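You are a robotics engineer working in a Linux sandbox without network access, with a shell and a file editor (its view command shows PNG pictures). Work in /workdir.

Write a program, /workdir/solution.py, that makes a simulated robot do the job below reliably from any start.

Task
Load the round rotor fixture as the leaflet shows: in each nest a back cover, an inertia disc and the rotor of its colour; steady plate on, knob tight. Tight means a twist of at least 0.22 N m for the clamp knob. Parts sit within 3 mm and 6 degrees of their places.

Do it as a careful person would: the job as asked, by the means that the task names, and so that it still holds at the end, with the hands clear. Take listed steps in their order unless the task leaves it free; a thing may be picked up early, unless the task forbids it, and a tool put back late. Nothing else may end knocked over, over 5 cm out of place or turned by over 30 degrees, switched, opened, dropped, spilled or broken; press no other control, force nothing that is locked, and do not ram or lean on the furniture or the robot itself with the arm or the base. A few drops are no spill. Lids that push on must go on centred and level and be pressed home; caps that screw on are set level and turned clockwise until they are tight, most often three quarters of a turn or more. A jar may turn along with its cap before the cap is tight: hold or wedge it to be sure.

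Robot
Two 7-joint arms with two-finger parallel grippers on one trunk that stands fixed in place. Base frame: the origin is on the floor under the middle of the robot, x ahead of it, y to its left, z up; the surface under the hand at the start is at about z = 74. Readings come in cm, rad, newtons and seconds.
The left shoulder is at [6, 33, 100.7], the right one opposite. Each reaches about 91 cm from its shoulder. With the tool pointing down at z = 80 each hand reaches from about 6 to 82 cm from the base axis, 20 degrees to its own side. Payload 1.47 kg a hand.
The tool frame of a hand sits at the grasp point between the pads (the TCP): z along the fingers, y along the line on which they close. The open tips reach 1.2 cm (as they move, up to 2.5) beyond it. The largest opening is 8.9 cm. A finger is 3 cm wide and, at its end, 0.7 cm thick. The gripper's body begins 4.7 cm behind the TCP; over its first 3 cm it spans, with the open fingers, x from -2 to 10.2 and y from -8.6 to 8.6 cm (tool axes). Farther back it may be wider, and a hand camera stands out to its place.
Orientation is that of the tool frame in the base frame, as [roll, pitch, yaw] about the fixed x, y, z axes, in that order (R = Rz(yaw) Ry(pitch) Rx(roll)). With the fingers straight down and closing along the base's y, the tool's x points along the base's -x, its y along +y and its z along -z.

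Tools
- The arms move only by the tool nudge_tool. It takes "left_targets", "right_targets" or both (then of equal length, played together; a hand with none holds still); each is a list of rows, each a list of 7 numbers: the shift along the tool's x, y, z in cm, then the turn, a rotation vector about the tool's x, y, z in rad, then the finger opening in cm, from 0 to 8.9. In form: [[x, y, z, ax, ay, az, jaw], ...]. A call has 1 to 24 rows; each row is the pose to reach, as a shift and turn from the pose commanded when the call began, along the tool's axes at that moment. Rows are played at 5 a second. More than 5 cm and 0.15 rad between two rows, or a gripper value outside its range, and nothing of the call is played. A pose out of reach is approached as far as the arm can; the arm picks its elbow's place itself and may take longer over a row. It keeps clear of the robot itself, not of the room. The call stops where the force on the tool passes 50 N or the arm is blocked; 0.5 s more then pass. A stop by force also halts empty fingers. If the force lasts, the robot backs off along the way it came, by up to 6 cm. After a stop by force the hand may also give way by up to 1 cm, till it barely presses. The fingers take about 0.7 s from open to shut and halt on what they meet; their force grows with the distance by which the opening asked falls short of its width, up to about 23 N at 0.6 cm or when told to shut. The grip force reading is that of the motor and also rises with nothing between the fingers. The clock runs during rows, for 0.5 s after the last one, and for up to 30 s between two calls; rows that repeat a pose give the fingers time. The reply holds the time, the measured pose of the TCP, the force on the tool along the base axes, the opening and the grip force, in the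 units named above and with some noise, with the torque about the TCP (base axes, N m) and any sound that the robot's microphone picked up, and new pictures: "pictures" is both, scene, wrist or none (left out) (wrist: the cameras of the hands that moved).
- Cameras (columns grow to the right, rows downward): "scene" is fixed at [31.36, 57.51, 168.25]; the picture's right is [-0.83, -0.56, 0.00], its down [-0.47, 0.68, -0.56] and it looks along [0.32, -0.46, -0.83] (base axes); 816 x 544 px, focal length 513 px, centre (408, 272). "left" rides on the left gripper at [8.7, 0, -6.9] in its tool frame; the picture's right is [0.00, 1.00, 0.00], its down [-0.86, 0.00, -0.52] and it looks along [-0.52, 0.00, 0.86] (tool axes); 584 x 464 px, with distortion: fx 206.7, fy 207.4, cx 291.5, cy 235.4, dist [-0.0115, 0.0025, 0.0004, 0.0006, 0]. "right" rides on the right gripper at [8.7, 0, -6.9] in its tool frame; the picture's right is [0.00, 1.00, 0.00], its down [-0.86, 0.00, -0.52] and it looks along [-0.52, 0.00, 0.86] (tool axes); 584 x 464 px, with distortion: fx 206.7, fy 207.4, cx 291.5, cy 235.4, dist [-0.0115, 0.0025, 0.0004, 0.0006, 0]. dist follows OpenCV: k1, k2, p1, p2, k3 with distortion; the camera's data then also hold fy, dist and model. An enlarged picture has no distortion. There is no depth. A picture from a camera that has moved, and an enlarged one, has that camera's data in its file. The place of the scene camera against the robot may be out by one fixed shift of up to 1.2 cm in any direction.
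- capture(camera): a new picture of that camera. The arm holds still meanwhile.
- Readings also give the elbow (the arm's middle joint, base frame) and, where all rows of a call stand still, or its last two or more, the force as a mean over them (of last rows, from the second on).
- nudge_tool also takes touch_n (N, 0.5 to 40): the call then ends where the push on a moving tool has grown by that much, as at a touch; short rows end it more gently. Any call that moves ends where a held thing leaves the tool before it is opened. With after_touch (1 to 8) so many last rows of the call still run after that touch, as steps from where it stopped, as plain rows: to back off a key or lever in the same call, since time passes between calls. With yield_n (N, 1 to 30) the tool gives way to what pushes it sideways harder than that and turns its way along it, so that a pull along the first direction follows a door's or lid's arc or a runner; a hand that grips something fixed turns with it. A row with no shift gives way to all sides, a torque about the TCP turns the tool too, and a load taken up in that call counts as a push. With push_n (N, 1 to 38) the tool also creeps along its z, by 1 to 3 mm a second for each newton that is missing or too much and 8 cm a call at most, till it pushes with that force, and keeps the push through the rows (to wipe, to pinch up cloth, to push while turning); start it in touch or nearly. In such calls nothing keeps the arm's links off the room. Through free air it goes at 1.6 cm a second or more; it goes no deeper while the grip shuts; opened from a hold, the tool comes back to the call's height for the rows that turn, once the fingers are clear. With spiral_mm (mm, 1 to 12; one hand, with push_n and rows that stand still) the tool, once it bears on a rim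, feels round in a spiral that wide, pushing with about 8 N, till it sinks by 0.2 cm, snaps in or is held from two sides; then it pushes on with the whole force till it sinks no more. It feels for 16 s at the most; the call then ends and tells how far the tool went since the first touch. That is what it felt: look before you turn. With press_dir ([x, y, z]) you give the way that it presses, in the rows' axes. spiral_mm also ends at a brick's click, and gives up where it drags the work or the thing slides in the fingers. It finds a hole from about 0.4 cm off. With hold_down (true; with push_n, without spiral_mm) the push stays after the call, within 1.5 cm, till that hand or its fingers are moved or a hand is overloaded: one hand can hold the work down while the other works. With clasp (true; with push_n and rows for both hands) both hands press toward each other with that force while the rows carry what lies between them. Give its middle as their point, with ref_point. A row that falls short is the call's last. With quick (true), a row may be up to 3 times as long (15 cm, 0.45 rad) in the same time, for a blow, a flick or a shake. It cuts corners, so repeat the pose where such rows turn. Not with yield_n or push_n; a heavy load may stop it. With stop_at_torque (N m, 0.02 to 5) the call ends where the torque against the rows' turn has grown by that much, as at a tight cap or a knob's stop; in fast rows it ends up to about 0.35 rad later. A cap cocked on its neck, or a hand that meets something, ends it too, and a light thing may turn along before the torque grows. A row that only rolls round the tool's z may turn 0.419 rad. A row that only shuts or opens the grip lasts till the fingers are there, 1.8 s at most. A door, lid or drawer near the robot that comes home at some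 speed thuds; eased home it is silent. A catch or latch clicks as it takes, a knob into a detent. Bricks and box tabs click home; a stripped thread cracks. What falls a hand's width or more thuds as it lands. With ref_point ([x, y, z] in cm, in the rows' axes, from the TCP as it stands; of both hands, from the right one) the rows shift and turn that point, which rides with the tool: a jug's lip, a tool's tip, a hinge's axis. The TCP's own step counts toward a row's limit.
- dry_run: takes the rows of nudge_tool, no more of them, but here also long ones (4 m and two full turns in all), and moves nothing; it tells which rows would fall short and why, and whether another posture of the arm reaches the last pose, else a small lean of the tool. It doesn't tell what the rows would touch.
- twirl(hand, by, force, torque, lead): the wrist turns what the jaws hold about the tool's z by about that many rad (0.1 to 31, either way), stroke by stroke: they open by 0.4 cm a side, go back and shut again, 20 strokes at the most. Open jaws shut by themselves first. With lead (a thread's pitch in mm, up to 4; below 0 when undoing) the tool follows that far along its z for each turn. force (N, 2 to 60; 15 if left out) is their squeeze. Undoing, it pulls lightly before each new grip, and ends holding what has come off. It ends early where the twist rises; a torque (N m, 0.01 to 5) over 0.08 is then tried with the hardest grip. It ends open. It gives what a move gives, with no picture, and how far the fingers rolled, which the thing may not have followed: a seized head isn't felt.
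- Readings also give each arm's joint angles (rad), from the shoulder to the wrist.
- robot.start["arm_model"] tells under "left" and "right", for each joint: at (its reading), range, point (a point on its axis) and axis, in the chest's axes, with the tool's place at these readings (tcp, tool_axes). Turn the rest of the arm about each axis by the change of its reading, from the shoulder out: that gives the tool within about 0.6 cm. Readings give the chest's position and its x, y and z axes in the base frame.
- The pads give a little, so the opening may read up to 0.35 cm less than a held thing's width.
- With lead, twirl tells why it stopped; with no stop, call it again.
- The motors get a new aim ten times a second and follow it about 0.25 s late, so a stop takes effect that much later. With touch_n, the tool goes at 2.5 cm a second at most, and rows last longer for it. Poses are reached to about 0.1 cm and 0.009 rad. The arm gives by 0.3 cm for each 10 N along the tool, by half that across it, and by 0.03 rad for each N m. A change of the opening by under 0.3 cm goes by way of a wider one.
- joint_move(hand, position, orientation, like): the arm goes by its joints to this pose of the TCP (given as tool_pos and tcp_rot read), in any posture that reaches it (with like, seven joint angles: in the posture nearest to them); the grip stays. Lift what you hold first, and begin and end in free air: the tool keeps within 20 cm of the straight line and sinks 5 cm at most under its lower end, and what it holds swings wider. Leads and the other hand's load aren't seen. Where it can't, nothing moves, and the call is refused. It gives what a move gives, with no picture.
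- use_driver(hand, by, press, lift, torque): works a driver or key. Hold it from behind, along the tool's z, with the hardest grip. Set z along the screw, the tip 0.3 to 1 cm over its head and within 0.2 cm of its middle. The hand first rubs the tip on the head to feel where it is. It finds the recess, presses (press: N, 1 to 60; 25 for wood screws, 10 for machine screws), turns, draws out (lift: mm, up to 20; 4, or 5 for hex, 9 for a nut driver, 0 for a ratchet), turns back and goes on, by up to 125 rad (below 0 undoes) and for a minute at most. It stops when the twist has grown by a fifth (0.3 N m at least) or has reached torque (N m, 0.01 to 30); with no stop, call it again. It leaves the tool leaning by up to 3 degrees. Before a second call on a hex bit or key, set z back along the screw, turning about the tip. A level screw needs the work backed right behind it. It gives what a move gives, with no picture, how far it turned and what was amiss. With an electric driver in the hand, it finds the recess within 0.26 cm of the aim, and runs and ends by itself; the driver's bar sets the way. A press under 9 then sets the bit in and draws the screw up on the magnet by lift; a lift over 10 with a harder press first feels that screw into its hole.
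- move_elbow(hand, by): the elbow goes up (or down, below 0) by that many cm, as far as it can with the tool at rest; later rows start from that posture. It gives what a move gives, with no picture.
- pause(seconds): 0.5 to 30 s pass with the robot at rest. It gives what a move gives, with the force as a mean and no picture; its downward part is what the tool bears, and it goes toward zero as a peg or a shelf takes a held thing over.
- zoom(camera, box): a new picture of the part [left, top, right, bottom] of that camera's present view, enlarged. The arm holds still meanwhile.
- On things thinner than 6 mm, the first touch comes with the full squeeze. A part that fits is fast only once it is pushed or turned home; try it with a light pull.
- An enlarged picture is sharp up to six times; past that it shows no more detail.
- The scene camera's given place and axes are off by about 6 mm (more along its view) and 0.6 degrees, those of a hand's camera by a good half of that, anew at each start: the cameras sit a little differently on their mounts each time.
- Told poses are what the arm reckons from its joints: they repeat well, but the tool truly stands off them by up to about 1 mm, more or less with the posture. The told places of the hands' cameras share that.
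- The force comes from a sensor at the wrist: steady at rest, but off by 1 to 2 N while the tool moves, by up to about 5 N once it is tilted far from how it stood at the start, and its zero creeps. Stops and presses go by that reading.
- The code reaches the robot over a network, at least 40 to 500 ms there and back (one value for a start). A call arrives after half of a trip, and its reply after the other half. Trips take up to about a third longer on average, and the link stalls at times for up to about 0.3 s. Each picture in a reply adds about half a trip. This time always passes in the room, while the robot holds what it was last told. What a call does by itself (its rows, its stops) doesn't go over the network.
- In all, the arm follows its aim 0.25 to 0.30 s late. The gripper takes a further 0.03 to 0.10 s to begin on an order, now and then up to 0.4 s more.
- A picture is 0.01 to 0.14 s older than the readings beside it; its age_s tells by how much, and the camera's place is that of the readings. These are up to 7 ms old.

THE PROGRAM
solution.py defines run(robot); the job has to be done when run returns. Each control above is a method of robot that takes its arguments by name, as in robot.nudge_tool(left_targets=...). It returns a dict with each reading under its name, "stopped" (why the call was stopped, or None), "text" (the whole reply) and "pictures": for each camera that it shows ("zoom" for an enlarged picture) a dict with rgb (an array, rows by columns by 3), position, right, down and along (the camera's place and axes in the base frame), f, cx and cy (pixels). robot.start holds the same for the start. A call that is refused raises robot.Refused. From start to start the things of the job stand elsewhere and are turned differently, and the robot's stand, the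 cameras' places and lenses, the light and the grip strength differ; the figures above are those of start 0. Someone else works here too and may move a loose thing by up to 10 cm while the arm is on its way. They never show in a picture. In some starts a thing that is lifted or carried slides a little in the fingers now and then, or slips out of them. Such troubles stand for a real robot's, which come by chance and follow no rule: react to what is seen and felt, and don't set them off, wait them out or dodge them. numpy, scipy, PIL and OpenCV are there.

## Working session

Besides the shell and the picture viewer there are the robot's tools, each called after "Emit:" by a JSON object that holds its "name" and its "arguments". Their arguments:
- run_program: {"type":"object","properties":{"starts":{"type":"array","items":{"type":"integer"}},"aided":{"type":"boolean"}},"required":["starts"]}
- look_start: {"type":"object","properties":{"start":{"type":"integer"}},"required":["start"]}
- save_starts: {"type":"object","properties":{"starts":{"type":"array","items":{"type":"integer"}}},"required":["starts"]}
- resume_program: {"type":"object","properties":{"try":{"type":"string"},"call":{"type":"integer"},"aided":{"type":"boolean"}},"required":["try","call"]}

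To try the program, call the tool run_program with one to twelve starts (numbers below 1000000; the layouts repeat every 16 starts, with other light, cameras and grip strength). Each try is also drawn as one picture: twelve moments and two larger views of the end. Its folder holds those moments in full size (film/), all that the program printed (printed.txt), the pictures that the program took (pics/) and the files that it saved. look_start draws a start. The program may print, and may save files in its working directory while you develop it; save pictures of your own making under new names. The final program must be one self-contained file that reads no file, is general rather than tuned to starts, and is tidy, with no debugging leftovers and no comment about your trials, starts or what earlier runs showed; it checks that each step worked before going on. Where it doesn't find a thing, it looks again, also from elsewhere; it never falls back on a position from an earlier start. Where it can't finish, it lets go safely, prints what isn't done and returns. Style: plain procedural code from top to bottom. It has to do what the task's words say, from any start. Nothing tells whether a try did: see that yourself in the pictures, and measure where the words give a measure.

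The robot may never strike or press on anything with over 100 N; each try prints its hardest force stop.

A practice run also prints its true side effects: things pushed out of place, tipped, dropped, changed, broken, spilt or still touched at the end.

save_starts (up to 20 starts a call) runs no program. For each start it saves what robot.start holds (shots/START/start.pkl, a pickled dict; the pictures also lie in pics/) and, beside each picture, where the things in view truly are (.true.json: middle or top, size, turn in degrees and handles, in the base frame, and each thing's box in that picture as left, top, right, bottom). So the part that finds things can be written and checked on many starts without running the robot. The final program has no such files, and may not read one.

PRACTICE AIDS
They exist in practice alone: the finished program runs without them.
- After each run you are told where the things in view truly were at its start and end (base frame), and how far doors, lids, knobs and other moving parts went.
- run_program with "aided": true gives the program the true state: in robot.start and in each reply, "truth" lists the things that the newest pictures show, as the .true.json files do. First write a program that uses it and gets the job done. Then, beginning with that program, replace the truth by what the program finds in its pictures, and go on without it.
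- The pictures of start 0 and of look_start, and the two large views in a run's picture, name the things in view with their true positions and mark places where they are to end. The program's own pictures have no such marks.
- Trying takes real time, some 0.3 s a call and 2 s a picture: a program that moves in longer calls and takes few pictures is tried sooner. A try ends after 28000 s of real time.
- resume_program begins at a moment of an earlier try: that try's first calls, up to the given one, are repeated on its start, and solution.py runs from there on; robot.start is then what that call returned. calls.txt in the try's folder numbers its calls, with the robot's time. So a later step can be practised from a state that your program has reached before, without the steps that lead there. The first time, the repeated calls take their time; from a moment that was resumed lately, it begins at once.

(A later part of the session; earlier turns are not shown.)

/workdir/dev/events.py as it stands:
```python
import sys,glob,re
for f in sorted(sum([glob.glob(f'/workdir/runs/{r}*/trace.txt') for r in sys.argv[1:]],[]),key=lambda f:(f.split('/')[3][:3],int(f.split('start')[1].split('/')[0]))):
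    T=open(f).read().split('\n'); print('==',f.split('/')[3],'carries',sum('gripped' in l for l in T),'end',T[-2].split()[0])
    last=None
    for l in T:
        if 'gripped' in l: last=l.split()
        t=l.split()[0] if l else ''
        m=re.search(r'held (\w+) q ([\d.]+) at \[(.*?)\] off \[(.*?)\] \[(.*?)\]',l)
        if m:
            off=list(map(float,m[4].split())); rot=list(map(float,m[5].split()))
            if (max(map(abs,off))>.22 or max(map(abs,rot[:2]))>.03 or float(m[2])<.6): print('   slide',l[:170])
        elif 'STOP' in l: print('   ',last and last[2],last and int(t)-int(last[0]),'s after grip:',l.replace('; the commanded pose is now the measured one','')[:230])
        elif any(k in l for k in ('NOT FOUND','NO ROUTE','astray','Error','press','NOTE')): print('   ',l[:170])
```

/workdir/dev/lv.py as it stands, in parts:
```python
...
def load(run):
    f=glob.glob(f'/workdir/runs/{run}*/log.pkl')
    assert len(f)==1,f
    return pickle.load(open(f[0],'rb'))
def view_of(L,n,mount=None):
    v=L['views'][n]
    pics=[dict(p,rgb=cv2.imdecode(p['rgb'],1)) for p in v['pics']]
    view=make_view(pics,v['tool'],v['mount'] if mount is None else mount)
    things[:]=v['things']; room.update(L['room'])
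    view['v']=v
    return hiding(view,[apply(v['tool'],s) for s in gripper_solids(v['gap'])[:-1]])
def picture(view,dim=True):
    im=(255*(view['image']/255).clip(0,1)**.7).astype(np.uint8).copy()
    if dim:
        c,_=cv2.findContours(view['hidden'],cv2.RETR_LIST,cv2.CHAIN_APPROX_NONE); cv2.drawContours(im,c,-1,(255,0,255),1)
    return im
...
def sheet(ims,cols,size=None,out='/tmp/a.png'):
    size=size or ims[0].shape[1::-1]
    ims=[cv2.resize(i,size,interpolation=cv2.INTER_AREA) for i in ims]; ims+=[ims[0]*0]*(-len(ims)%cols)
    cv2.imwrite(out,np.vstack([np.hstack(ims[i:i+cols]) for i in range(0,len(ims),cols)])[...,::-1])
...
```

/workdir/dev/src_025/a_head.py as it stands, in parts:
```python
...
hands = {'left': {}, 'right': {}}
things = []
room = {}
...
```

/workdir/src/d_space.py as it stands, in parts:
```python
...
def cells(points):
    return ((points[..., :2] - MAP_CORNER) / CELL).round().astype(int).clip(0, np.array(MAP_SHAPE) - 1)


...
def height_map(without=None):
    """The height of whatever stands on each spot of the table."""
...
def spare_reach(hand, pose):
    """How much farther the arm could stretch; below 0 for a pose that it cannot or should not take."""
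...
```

```bash
cd /workdir; python3 dev/events.py 029; echo; grep -n -A60 'plan yellow' runs/029_start56/trace.txt | cut -c1-220 | head -90
```

```text
== 029_start43 carries 15 end 1552
    cover 4 s after grip: 112 STOP left stopped in row 11 (left hand): the held thing left the tool [65.565  0.446 81.32   3.14  -0.     0.003] [-4.165 18.794 -0.12   0.003 -0.009  0.1  ] [0.0, -0.3, 1.9] [0.213, 0.517, 0.035, 1.808, -0.028, 0.81, 0.367]
    cover 5 s after grip: 113 STOP left None [61.4   19.24  81.2    3.142 -0.009  0.103] [-0.3    0.11  -0.49   0.003  0.009 -0.001] [-0.1, -0.2, -0.2] [0.213, 0.52, 0.035, 1.815, -0.028, 0.808, 0.365]
    114 NOTE truth small back cover [72.6, 22.5, 74.9] yaw 7.0 tilt 0
    114 NOTE truth small back cover [50.5, 23.1, 74.9] yaw -122.0 tilt 0
    114 NOTE truth small back cover [58.8, 28.2, 74.9] yaw -81.0 tilt 0
   slide 171   #16 held cover q 0.89 at [55.22  6.16 78.05] off [ 0.    0.   -0.42] [-0.002 -0.001 -0.004] ERR [-0.08 -0.04  0.05]
    334 NOTE truth red banded short rotor [61.1, -31.0, 80.8] yaw -100.0 tilt 0
    574 NOTE dropped red share 0.95 at [55.2  6.2 85.3] fixture [58.5  0.4 76.7]
    578 NOTE truth red banded short rotor [29.9, 61.5, 74.9] yaw -91.0 tilt 94
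    996   #54 pick red NOT FOUND
    red 5 s after grip: 1026 STOP left stopped in row 15 (left hand): the held thing left the tool [58.    18.    88.584  3.113  0.124  1.96 ] [-12.     17.9    -4.244  -0.019  -0.346   0.487] [0.3, -2.9, 0.1] [-0.311, 0.068, 0.321, 2.334, -0.251, 0.904,
    1029 NOTE truth red banded short rotor [43.1, 42.3, 75.4] yaw -117.0 tilt 90
   slide 1193   #65 held red q 0.71 at [54.93  5.92 83.87] off [-0.36  0.02  0.  ] [-0.001 -0.001  0.   ] ERR [-0.29 -0.27  0.12]
   slide 1196   #66 held red q 0.88 at [56.28  7.24 83.68] off [ 1.29 -0.02 -0.22] [-0.003 -0.099  0.   ] ERR [ 0.14  0.19 -0.1 ]
    1278 NOTE joint move left [-2.15, 1.114, 2.389, 2.26, -0.686, 1.794, 0.422]
== 029_start46 carries 13 end 821
    175   #17 pick cover NOT FOUND
    175 NOTE truth small back cover [55.2, 6.2, 77.5] yaw 30.0 tilt 0
    175 NOTE truth small back cover [54.2, 23.4, 74.9] yaw -143.0 tilt 0
    175 NOTE truth small back cover [65.1, 0.5, 77.5] yaw 0.0 tilt 0
    434 NOTE dropped blue share 0.85 at [55.  -7.7 83.8] fixture [58.4  0.6 76.8]
    439 NOTE truth blue banded short rotor [54.0, -11.5, 77.3] yaw -89.0 tilt 62
   slide 548   #45 held blue q 0.87 at [55.11 -5.04 83.77] off [-0.26 -0.04  0.03] [ 0.001  0.    -0.   ] ERR [-0.19  0.18  0.12]
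    566 press stopped in row 3 (right hand): it sank and bears again, or is held fro [-0.3, 0.1, -2.3]
== 029_start49 carries 13 end 1036
    158   #13 pick cover NOT FOUND
    158 NOTE truth small back cover [57.2, 14.2, 74.9] yaw -102.0 tilt 0
    158 NOTE truth small back cover [35.1, 18.9, 74.9] yaw -91.0 tilt 0
    158 NOTE truth small back cover [65.2, -4.4, 77.5] yaw 180.0 tilt 0
    369 NOTE dropped yellow share 0.74 at [ 66.7 -10.9  85.4] fixture [58.5 -4.5 76.6]
    374 NOTE truth yellow banded short rotor [66.3, -8.3, 79.1] yaw -142.0 tilt 69
   slide 552   #38 held yellow q 0.66 at [65.06 -4.16 83.93] off [-0.29 -0.01  0.11] [-0.    -0.001  0.   ] ERR [-0.04  0.25  0.08]
    571 NOTE truth yellow banded short rotor [65.2, -4.5, 83.2] yaw -102.0 tilt 0
    655   #43 pick yellow NOT FOUND
   slide 696   #47 held yellow q 0.98 at [65.07 -4.44 83.63] off [-0.09  0.   -0.23] [-0.001 -0.002  0.   ] ERR [0.03 0.08 0.08]
    736 NOTE dropped red share 0.92 at [55.2  1.3 85.4] fixture [58.5 -4.5 76.6]
    741 NOTE truth red banded short rotor [18.9, 15.5, 74.5] yaw 148.0 tilt 89
    741 NOTE FAILED red gone from the table
== 029_start52 carries 14 end 792
    104   #10 pick cover NOT FOUND
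    104 NOTE truth small back cover [52.2, 18.3, 74.9] yaw -62.0 tilt 0
    104 NOTE truth small back cover [68.3, 27.1, 74.9] yaw -148.0 tilt 0
    104 NOTE truth small back cover [51.3, 49.8, 74.9] yaw 131.0 tilt 0
    disc 5 s after grip: 261 STOP left stopped in row 10 (left hand): the held thing left the tool [44.609  3.112 87.77   3.14  -0.003 -1.215] [ 2.401 11.248 -7.69  -0.002  0.001  0.657] [-0.5, -1.0, 0.8] [0.279, 0.216, 0.145, 2.313, -0.047, 0.614, -0.099
    265 NOTE truth small inertia disc [57.1, 16.5, 74.7] yaw -71.0 tilt 0
    265 NOTE truth small inertia disc [55.3, 6.2, 78.6] yaw 50.0 tilt 0
    265 NOTE truth small inertia disc [65.2, 0.5, 78.6] yaw 13.0 tilt 0
    red 6 s after grip: 364 STOP right stopped in row 20 (right hand): the held thing left the tool [38.226 -3.564 95.285  3.138  0.002  0.479] [ 3.644 -8.706 -0.105 -0.    -0.006 -0.435] [-0.7, 1.2, -0.1] [0.506, -0.164, 0.017, 2.264, -0.002, 1.04, 0.48
    367 NOTE truth red banded short rotor [43.6, -14.5, 75.4] yaw -123.0 tilt 90
    473 NOTE dropped blue share 0.79 at [55.9 -9.9 83.9] fixture [58.5  0.5 76.6]
    477 NOTE truth blue banded short rotor [65.5, -15.1, 75.5] yaw -17.0 tilt 89
== 029_start54 carries 13 end 914
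    112 NOTE joint move left [-2.421, 0.906, 2.452, 2.281, -0.527, 1.63, 0.218]
   slide 215   #17 held cover q 0.88 at [ 60.27 -10.1   78.05] off [-0.01 -0.03 -0.26] [ 0.001 -0.017 -0.001] ERR [ 0.07  0.21 -0.05]
   slide 319   #26 held disc q 0.91 at [ 60.16 -10.09  79.39] off [-0.03 -0.03 -0.3 ] [-0.001  0.005 -0.   ] ERR [-0.05  0.11 -0.01]
    402 NOTE dropped red share 0.96 at [60.2  1.2 83.8] fixture [63.5 -4.4 76.6]
    407 NOTE truth red banded short rotor [60.2, 1.2, 83.2] yaw -129.0 tilt 0
    561 NOTE dropped blue share 0.78 at [ 61.5 -14.8  83.8] fixture [63.5 -4.4 76.6]
    566 NOTE truth blue banded short rotor [64.6, -17.7, 76.4] yaw 18.0 tilt 71
   slide 640   #44 held blue q 0.90 at [ 60.09 -10.01  83.8 ] off [-0.28 -0.01  0.09] [-0.002 -0.     0.   ] ERR [-0.11  0.23  0.05]
== 029_start55 carries 15 end 992
    420 NOTE dropped yellow share 0.88 at [70.1 -9.5 85.3] fixture [63.5 -9.5 76.6]
    425 NOTE truth yellow banded short rotor [74.7, 5.0, 75.4] yaw -167.0 tilt 90
   slide 569   #36 held yellow q 0.70 at [70.07 -8.14 83.8 ] off [-1.38 -0.06  0.03] [0.001 0.099 0.   ] ERR [-0.04  0.64  0.12]
   slide 574   #37 held yellow q 0.65 at [ 70.19 -10.58  83.68] off [ 1.03  0.03 -0.05] [ 0.003 -0.1   -0.   ] ERR [-0.03  0.23  0.  ]
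    597 press stopped in row 3 (right hand): it sank and bears again, or is held fro [-0.4, -0.1, -0.9]
   slide 629   #41 held red q 0.97 at [60.31 -3.76 81.36] off [ 0.04 -0.02 -2.46] [-0.004  0.    -0.   ] ERR [ 0.13 -0.05  0.01]
    plate 7 s after grip: 713 STOP right stopped in row 19 (right hand): the held thing left the tool [63.504 -9.511 95.225  3.136 -0.002  1.042] [-15.594  -2.099  -0.025  -0.003  -0.002  -0.742] [0.9, -0.1, -0.8] [0.796, 0.016, -0.321, 2.068, -0.005, 1.05
    716 NOTE truth steady plate [44.4, -12.2, 75.1] yaw 103.0 tilt 0
== 029_start56 carries 11 end 1222
    103   #10 pick cover NOT FOUND
    103 NOTE truth small back cover [48.3, 20.3, 74.9] yaw -88.0 tilt 0
    103 NOTE truth small back cover [66.2, 13.9, 74.9] yaw -130.0 tilt 0
    103 NOTE truth small back cover [59.4, 32.2, 74.9] yaw -100.0 tilt 0
    222 NOTE truth small inertia disc [45.7, -10.8, 74.7] yaw 175.0 tilt 0
    222 NOTE truth small inertia disc [74.4, 25.3, 74.7] yaw -119.0 tilt 0
    222 NOTE truth small inertia disc [77.2, 34.1, 74.7] yaw 170.0 tilt 0
    disc 24 s after grip: 369 STOP left None [77.392 33.72  78.862  3.142  0.    -1.116] [ 0.198  0.01   0.368  0.004  0.002 -0.004] [-0.8, -0.3, 1.2] [-0.063, 1.169, 0.14, 0.726, -0.14, 1.25, -1.086]
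    371 NOTE truth small inertia disc [70.2, -4.5, 78.6] yaw 175.0 tilt 0
    371 NOTE truth small inertia disc [60.2, 1.2, 78.6] yaw -20.0 tilt 0
    371 NOTE truth small inertia disc [77.2, 34.1, 74.7] yaw 170.0 tilt 0
    474 go right [60.165  1.274 93.67   3.145  0.004  1.047] via NO ROUTE
    474 go right [ 76.02  -35.23   92.76    3.145   0.005  -0.285] via NO ROUTE
    529 go right [60.068  1.311 93.621  3.139  0.    -0.004] via NO ROUTE
    529 go right [ 76.07  -35.25   92.84    3.138   0.016  -0.288] via NO ROUTE
    574 go right [ 76.125 -35.277  93.505   3.136  -0.165  -0.547] via NO ROUTE
    585 go right [ 76.122 -35.381  93.506   3.152  -0.168   0.497] via NO ROUTE
    595 go right [ 76.164 -35.24   93.507   3.129  -0.17   -1.07 ] via NO ROUTE
    608 go right [ 76.159 -35.419  93.51    3.157  -0.175   1.02 ] via NO ROUTE
    620 go right [ 76.125 -35.277  93.505   3.136  -0.165  -0.547] via NO ROUTE
    629 go right [ 76.122 -35.381  93.506   3.152  -0.168   0.497] via NO ROUTE
    637 go right [ 76.164 -35.24   93.507   3.129  -0.17   -1.07 ] via NO ROUTE
    646 go right [ 76.159 -35.419  93.51    3.157  -0.175   1.02 ] via NO ROUTE
    655 go right [ 76.115 -35.33   93.504   3.145  -0.164  -0.025] via NO ROUTE
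    663 go right [ 76.125 -35.277  93.505   3.136  -0.165  -0.547] via NO ROUTE
    674 go right [ 76.122 -35.381  93.506   3.152  -0.168   0.497] via NO ROUTE
    683 go right [ 76.164 -35.24   93.507   3.129  -0.17   -1.07 ] via NO ROUTE
    692 go right [ 76.159 -35.419  93.51    3.157  -0.175   1.02 ] via NO ROUTE
    701 go right [ 76.115 -35.33   93.504   3.145  -0.164  -0.025] via NO ROUTE
    710 go right [ 76.125 -35.277  93.505   3.136  -0.165  -0.547] via NO ROUTE
    718 go right [ 76.122 -35.381  93.506   3.152  -0.168   0.497] via NO ROUTE
    726 go right [ 76.164 -35.24   93.507   3.129  -0.17   -1.07 ] via NO ROUTE
    736 go right [ 76.159 -35.419  93.51    3.157  -0.175   1.02 ] via NO ROUTE
    736 NOTE FAILED red a part would not go in
    745 go right [ 73.85  -29.591  93.187   3.142   0.      0.042] via NO ROUTE
    753 go right [ 73.85  -29.591  93.187   3.142  -0.      0.565] via NO ROUTE
    762 go right [ 73.85  -29.591  93.187   3.142   0.     -0.482] via NO ROUTE
    772 go right [ 73.85  -29.591  93.187   3.142  -0.      1.089] via NO ROUTE
    783 go right [ 73.85  -29.591  93.187   3.142   0.     -1.006] via NO ROUTE
    795 go right [ 73.85  -29.591  93.187   3.142  -0.      1.612] via NO ROUTE
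    807 go right [ 73.85  -29.591  93.187   3.142   0.     -1.529] via NO ROUTE
    821 go right [ 73.85  -29.591  93.187   3.142  -0.      2.136] via NO ROUTE
    834 go right [ 73.85  -29.591  93.187   3.142   0.     -2.053] via NO ROUTE
    848 go right [ 73.85  -29.591  93.187   3.142  -0.      2.66 ] via NO ROUTE
    861 go right [ 73.85  -29.591  93.187   3.142   0.     -2.576] via NO ROUTE
    876 go right [ 73.622 -29.662  93.376   3.142  -0.36    0.303] via NO ROUTE
    886 go right [ 73.617 -29.539  93.376   3.142  -0.36   -0.22 ] via NO ROUTE
    895 go right [ 73.674 -29.43   93.376   3.142  -0.36   -0.744] via NO ROUTE
    905 go right [ 73.798 -29.823  93.376   3.142  -0.36    1.351] via NO ROUTE
    916 go right [ 73.778 -29.364  93.376   3.142  -0.36   -1.267] via NO ROUTE
    929 go right [ 73.688 -29.766  93.376   3.142  -0.36    0.827] via NO ROUTE
    941 go right [ 73.85  -29.591  93.187   3.142   0.      0.042] via NO ROUTE
    955 go right [ 73.85  -29.591  93.187   3.142  -0.      0.565] via NO ROUTE
    968 go right [ 73.85  -29.591  93.187   3.142   0.     -0.482] via NO ROUTE
    968 NOTE FAILED blue a part would not go in
== 029_start57 carries 13 end 937
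    186 press stopped in row 3 (left hand): it sank and bears again, or is held from [0.6, -0.4, 0.6]
    308 NOTE dropped yellow share 0.95 at [65.2 -4.4 83.8] fixture [58.5 -4.6 76.5]
    312 NOTE truth yellow banded short rotor [73.9, -11.7, 75.4] yaw 175.0 tilt 90
    407 NOTE truth yellow banded short rotor [73.9, -11.7, 75.4] yaw 175.0 tilt 90
   slide 478   #38 held yellow q 0.80 at [64.31 -7.28 83.89] off [-2.83 -0.02  0.19] [-0.005  0.221 -0.001] ERR [-0.05 -0.36 -0.01]
    497 press stopped in row 3 (left hand): it sank and bears again, or is held from [-0.3, -0.9, 0.7]
    501 NOTE truth yellow banded short rotor [65.1, -4.4, 83.2] yaw 18.0 tilt 0

144:419 === plan yellow 0 right [ 71.861 -23.976  84.509   3.142  -0.18   -0.23 ] direct True cost 0.3 theta 0.18
145-420 go left [ 34.     44.    106.      3.142   0.      0.   ] via [ 60. -11.  92.] [ 47.  17. 106.] [ 34.  44. 106.]
146-427 parked left [ 34.02   44.06  106.02    3.14   -0.003  -0.004] [-0.08, -0.63, -0.215, 2.318, -0.124, 1.44, -0.243] None
147-427 go right [ 71.861 -23.976  93.325   3.142  -0.18   -0.23 ] via [ 34. -44. 106.] [ 53. -34. 106.] [ 72. -24. 106.]
148-432   #36 pick yellow q 0.86 at [ 71.84 -23.94  74.63] off [-0.12  0.07 -0.01] [0.001 0.001 0.   ] ERR [-0.06  0.06  0.08]
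149-438 gripped yellow right gap 1.17 err [ 0.036  0.009 -0.004] [1.4, 0.6, 0.2]
150-440 go right [69.956 -4.483 93.718  3.142 -0.181  0.519] via [ 72. -24.  95.] [ 71. -14.  95.] [70. -4. 95.]
151-444   #37 held yellow q 0.98 at [70.12 -4.44 83.82] off [ 0.06 -0.   -0.  ] [-0.001 -0.003  0.   ] ERR [-0.    0.07  0.07]
152-444   #37 base yellow q 0.74 at [70.11 -4.4  77.94] off [0.   0.05 0.  ] [-0. -0. -0.] ERR [-0.09  0.1   0.04]
153-444 line up yellow [ 0.062  0.022  0.001  0.001  0.003 -0.   ]
154-457 lower yellow 0 [ 0.002  0.01  -0.009] [0.9, 0.2, -1.8] 1.17
155-461   #38 placed yellow q 0.88 at [70.1  -4.44 77.04] off [-0.02 -0.03 -0.  ] [0. 0. 0.] ERR [-0.1   0.06  0.09]
156-461 checkpoint 238
157-461 === plan red 1 right [ 75.902 -35.223  84.487   3.141  -0.     -0.286] direct True cost -0.3 theta 0.00
158-462 go right [ 75.902 -35.223  91.187   3.141  -0.     -0.286] via [70. -4. 95.] [ 73. -20.  95.] [ 76. -35.  91.]
159-466   #39 pick red q 0.98 at [ 76.01 -35.23  74.63] off [ 0.11 -0.   -0.01] [ 0.     0.001 -0.   ] ERR [0.01 0.07 0.08]
160-472 gripped red right gap 1.21 err [-0.004  0.017 -0.028] [0.9, 0.4, 0.0]
161-474 go right [60.165  1.274 93.67   3.145  0.004  1.047] via NO ROUTE
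162-474 go right [ 76.02  -35.23   92.76    3.145   0.005  -0.285] via NO ROUTE
163-514 lower red 0 [ 0.051 -0.034 -0.04 ] [1.3, 0.2, -1.8] 1.21
164-514 set down red [ 76.019 -35.216  84.46    3.14    0.001  -0.285] True
165-517 checkpoint 251
166-517 === plan red 1 right [ 76.074 -35.213  84.438   3.134  -0.004  -0.286] direct True cost -0.2 theta 0.00
167-518 go right [ 76.074 -35.213  90.647   3.134  -0.004  -0.286] via [ 76. -35.  90.] [ 76. -35.  91.] [ 76. -35.  91.]
168-521   #40 pick red q 0.97 at [ 75.98 -35.24  74.76] off [-0.13  0.02  0.17] [0.006 0.02  0.   ] ERR [-0.03  0.04  0.21]
169-528 gripped red right gap 1.21 err [-0.048  0.025 -0.026] [0.8, 0.5, -0.1]
170-529 go right [60.068  1.311 93.621  3.139  0.    -0.004] via NO ROUTE
171-529 go right [ 76.07  -35.25   92.84    3.138   0.016  -0.288] via NO ROUTE
172-571 lower red 0 [ 0.077 -0.02   0.06 ] [1.2, 0.8, -1.1] 1.21
173-571 set down red [ 76.083 -35.27   84.54    3.139   0.016  -0.287] True
174-573 checkpoint 264
175-573 === plan red 1 right [ 76.125 -35.277  84.691   3.136  -0.165  -0.547] direct True cost -0.1 theta 0.18
176-574 go right [ 76.125 -35.277  93.505   3.136  -0.165  -0.547] via NO ROUTE
177-574 checkpoint 265
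178-574 === plan red 1 right [ 76.122 -35.381  84.69    3.152  -0.168   0.497] direct True cost -0.1 theta 0.18
179-585 go right [ 76.122 -35.381  93.506   3.152  -0.168   0.497] via NO ROUTE
180-585 checkpoint 266
181-585 === plan red 1 right [ 76.164 -35.24   84.69    3.129  -0.17   -1.07 ] direct True cost 0.7 theta 0.18
182-595 go right [ 76.164 -35.24   93.507   3.129  -0.17   -1.07 ] via NO ROUTE
183-595 checkpoint 267
184-595 === plan red 1 right [ 76.159 -35.419  84.69    3.157  -0.175   1.02 ] direct True cost 0.8 theta 0.18
185-608 go right [ 76.159 -35.419  93.51    3.157  -0.175   1.02 ] via NO ROUTE
186-608 checkpoint 268
187-608 === plan red 1 right [ 76.125 -35.277  84.691   3.136  -0.165  -0.547] direct True cost 4.9 theta 0.18
188-620 go right [ 76.125 -35.277  93.505   3.136  -0.165  -0.547] via NO ROUTE
189-620 checkpoint 269
190-620 === plan red 1 right [ 76.122 -35.381  84.69    3.152  -0.168   0.497] direct True cost 4.9 theta 0.18
191-629 go right [ 76.122 -35.381  93.506   3.152  -0.168   0.497] via NO ROUTE
192-629 checkpoint 270
193-629 === plan red 1 right [ 76.164 -35.24   84.69    3.129  -0.17   -1.07 ] direct True cost 5.7 theta 0.18
194-637 go right [ 76.164 -35.24   93.507   3.129  -0.17   -1.07 ] via NO ROUTE
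195-637 checkpoint 271
196-637 === plan red 1 right [ 76.159 -35.419  84.69    3.157  -0.175   1.02 ] direct True cost 5.8 theta 0.18
197-646 go right [ 76.159 -35.419  93.51    3.157  -0.175   1.02 ] via NO ROUTE
198-646 checkpoint 272
199-646 === plan red 1 right [ 76.115 -35.33   85.041   3.145  -0.164  -0.025] direct True cost 6.0 theta 0.18
200-655 go right [ 76.115 -35.33   93.504   3.145  -0.164  -0.025] via NO ROUTE
201-655 checkpoint 273
202-655 === plan red 1 right [ 76.125 -35.277  84.691   3.136  -0.165  -0.547] direct True cost 9.9 theta 0.18
203-663 go right [ 76.125 -35.277  93.505   3.136  -0.165  -0.547] via NO ROUTE
204-663 checkpoint 274
```

```bash
cd /workdir; cat > /tmp/t56.py <<'E'
import sys; sys.path.insert(0,'dev')
from lv import *
L=load('029_start56'); room.update(L['room']); S=L['states'][238]
for h in hands: hands[h].update(S['hands'][h])
things[:]=S['things']
print([ (t['kind'],t['frame'][:3,3].round(1)) for t in things])
H=height_map()
im=cv2.cvtColor(((H-room['table'])*9).clip(0,255).astype(np.uint8),cv2.COLOR_GRAY2RGB)
im[...,2]=np.where(room['top'],im[...,2],np.maximum(im[...,2],80))
for u in cells(np.array([[76,-35.2,0]])): cv2.circle(im,(int(u[1]),int(u[0])),3,(255,0,0),-1)
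ov=view_of(L,1); ov0=view_of(L,0)
sheet([im[::-1,::-1].copy(),picture(ov),picture(ov0)],2,(900,600))
hand='right'
for z in (84.5,88,90,92,93,94,96,98): print(z,spare_reach(hand,np.array([76.02,-35.23,z,3.142,0,-.285])))
E
python3 /tmp/t56.py
```

```text
[('red', array([ 75.9, -35.2,  74.6])), ('blue', array([ 73.8, -29.6,  74.6])), ('holder', array([ 73.8, -29.6,  74. ])), ('cover', array([70.1, -4.5, 76.6])), ('cover', array([60.2,  1.2, 76.6])), ('cover', array([ 60.2, -10.2,  76.6])), ('knob', array([ 59.9, -20.6,  74. ])), ('plate', array([ 46.5, -26.5,  74. ])), ('holder', array([ 73.2, -27.3,  74. ])), ('disc', array([70.1, -4.4, 77.9])), ('disc', array([60.2,  1.2, 77.9])), ('disc', array([ 60.2, -10.3,  77.9])), ('yellow', array([70.1, -4.4, 77. ]))]
84.5 1.1713416127880123
88 0.6047459504693435
90 0.19724046105385185
92 -0.2697612795409441
93 -0.525177209574295
94 -0.79497680703372
96 -1.3770074089823652
98 -2.0143548722905393
```

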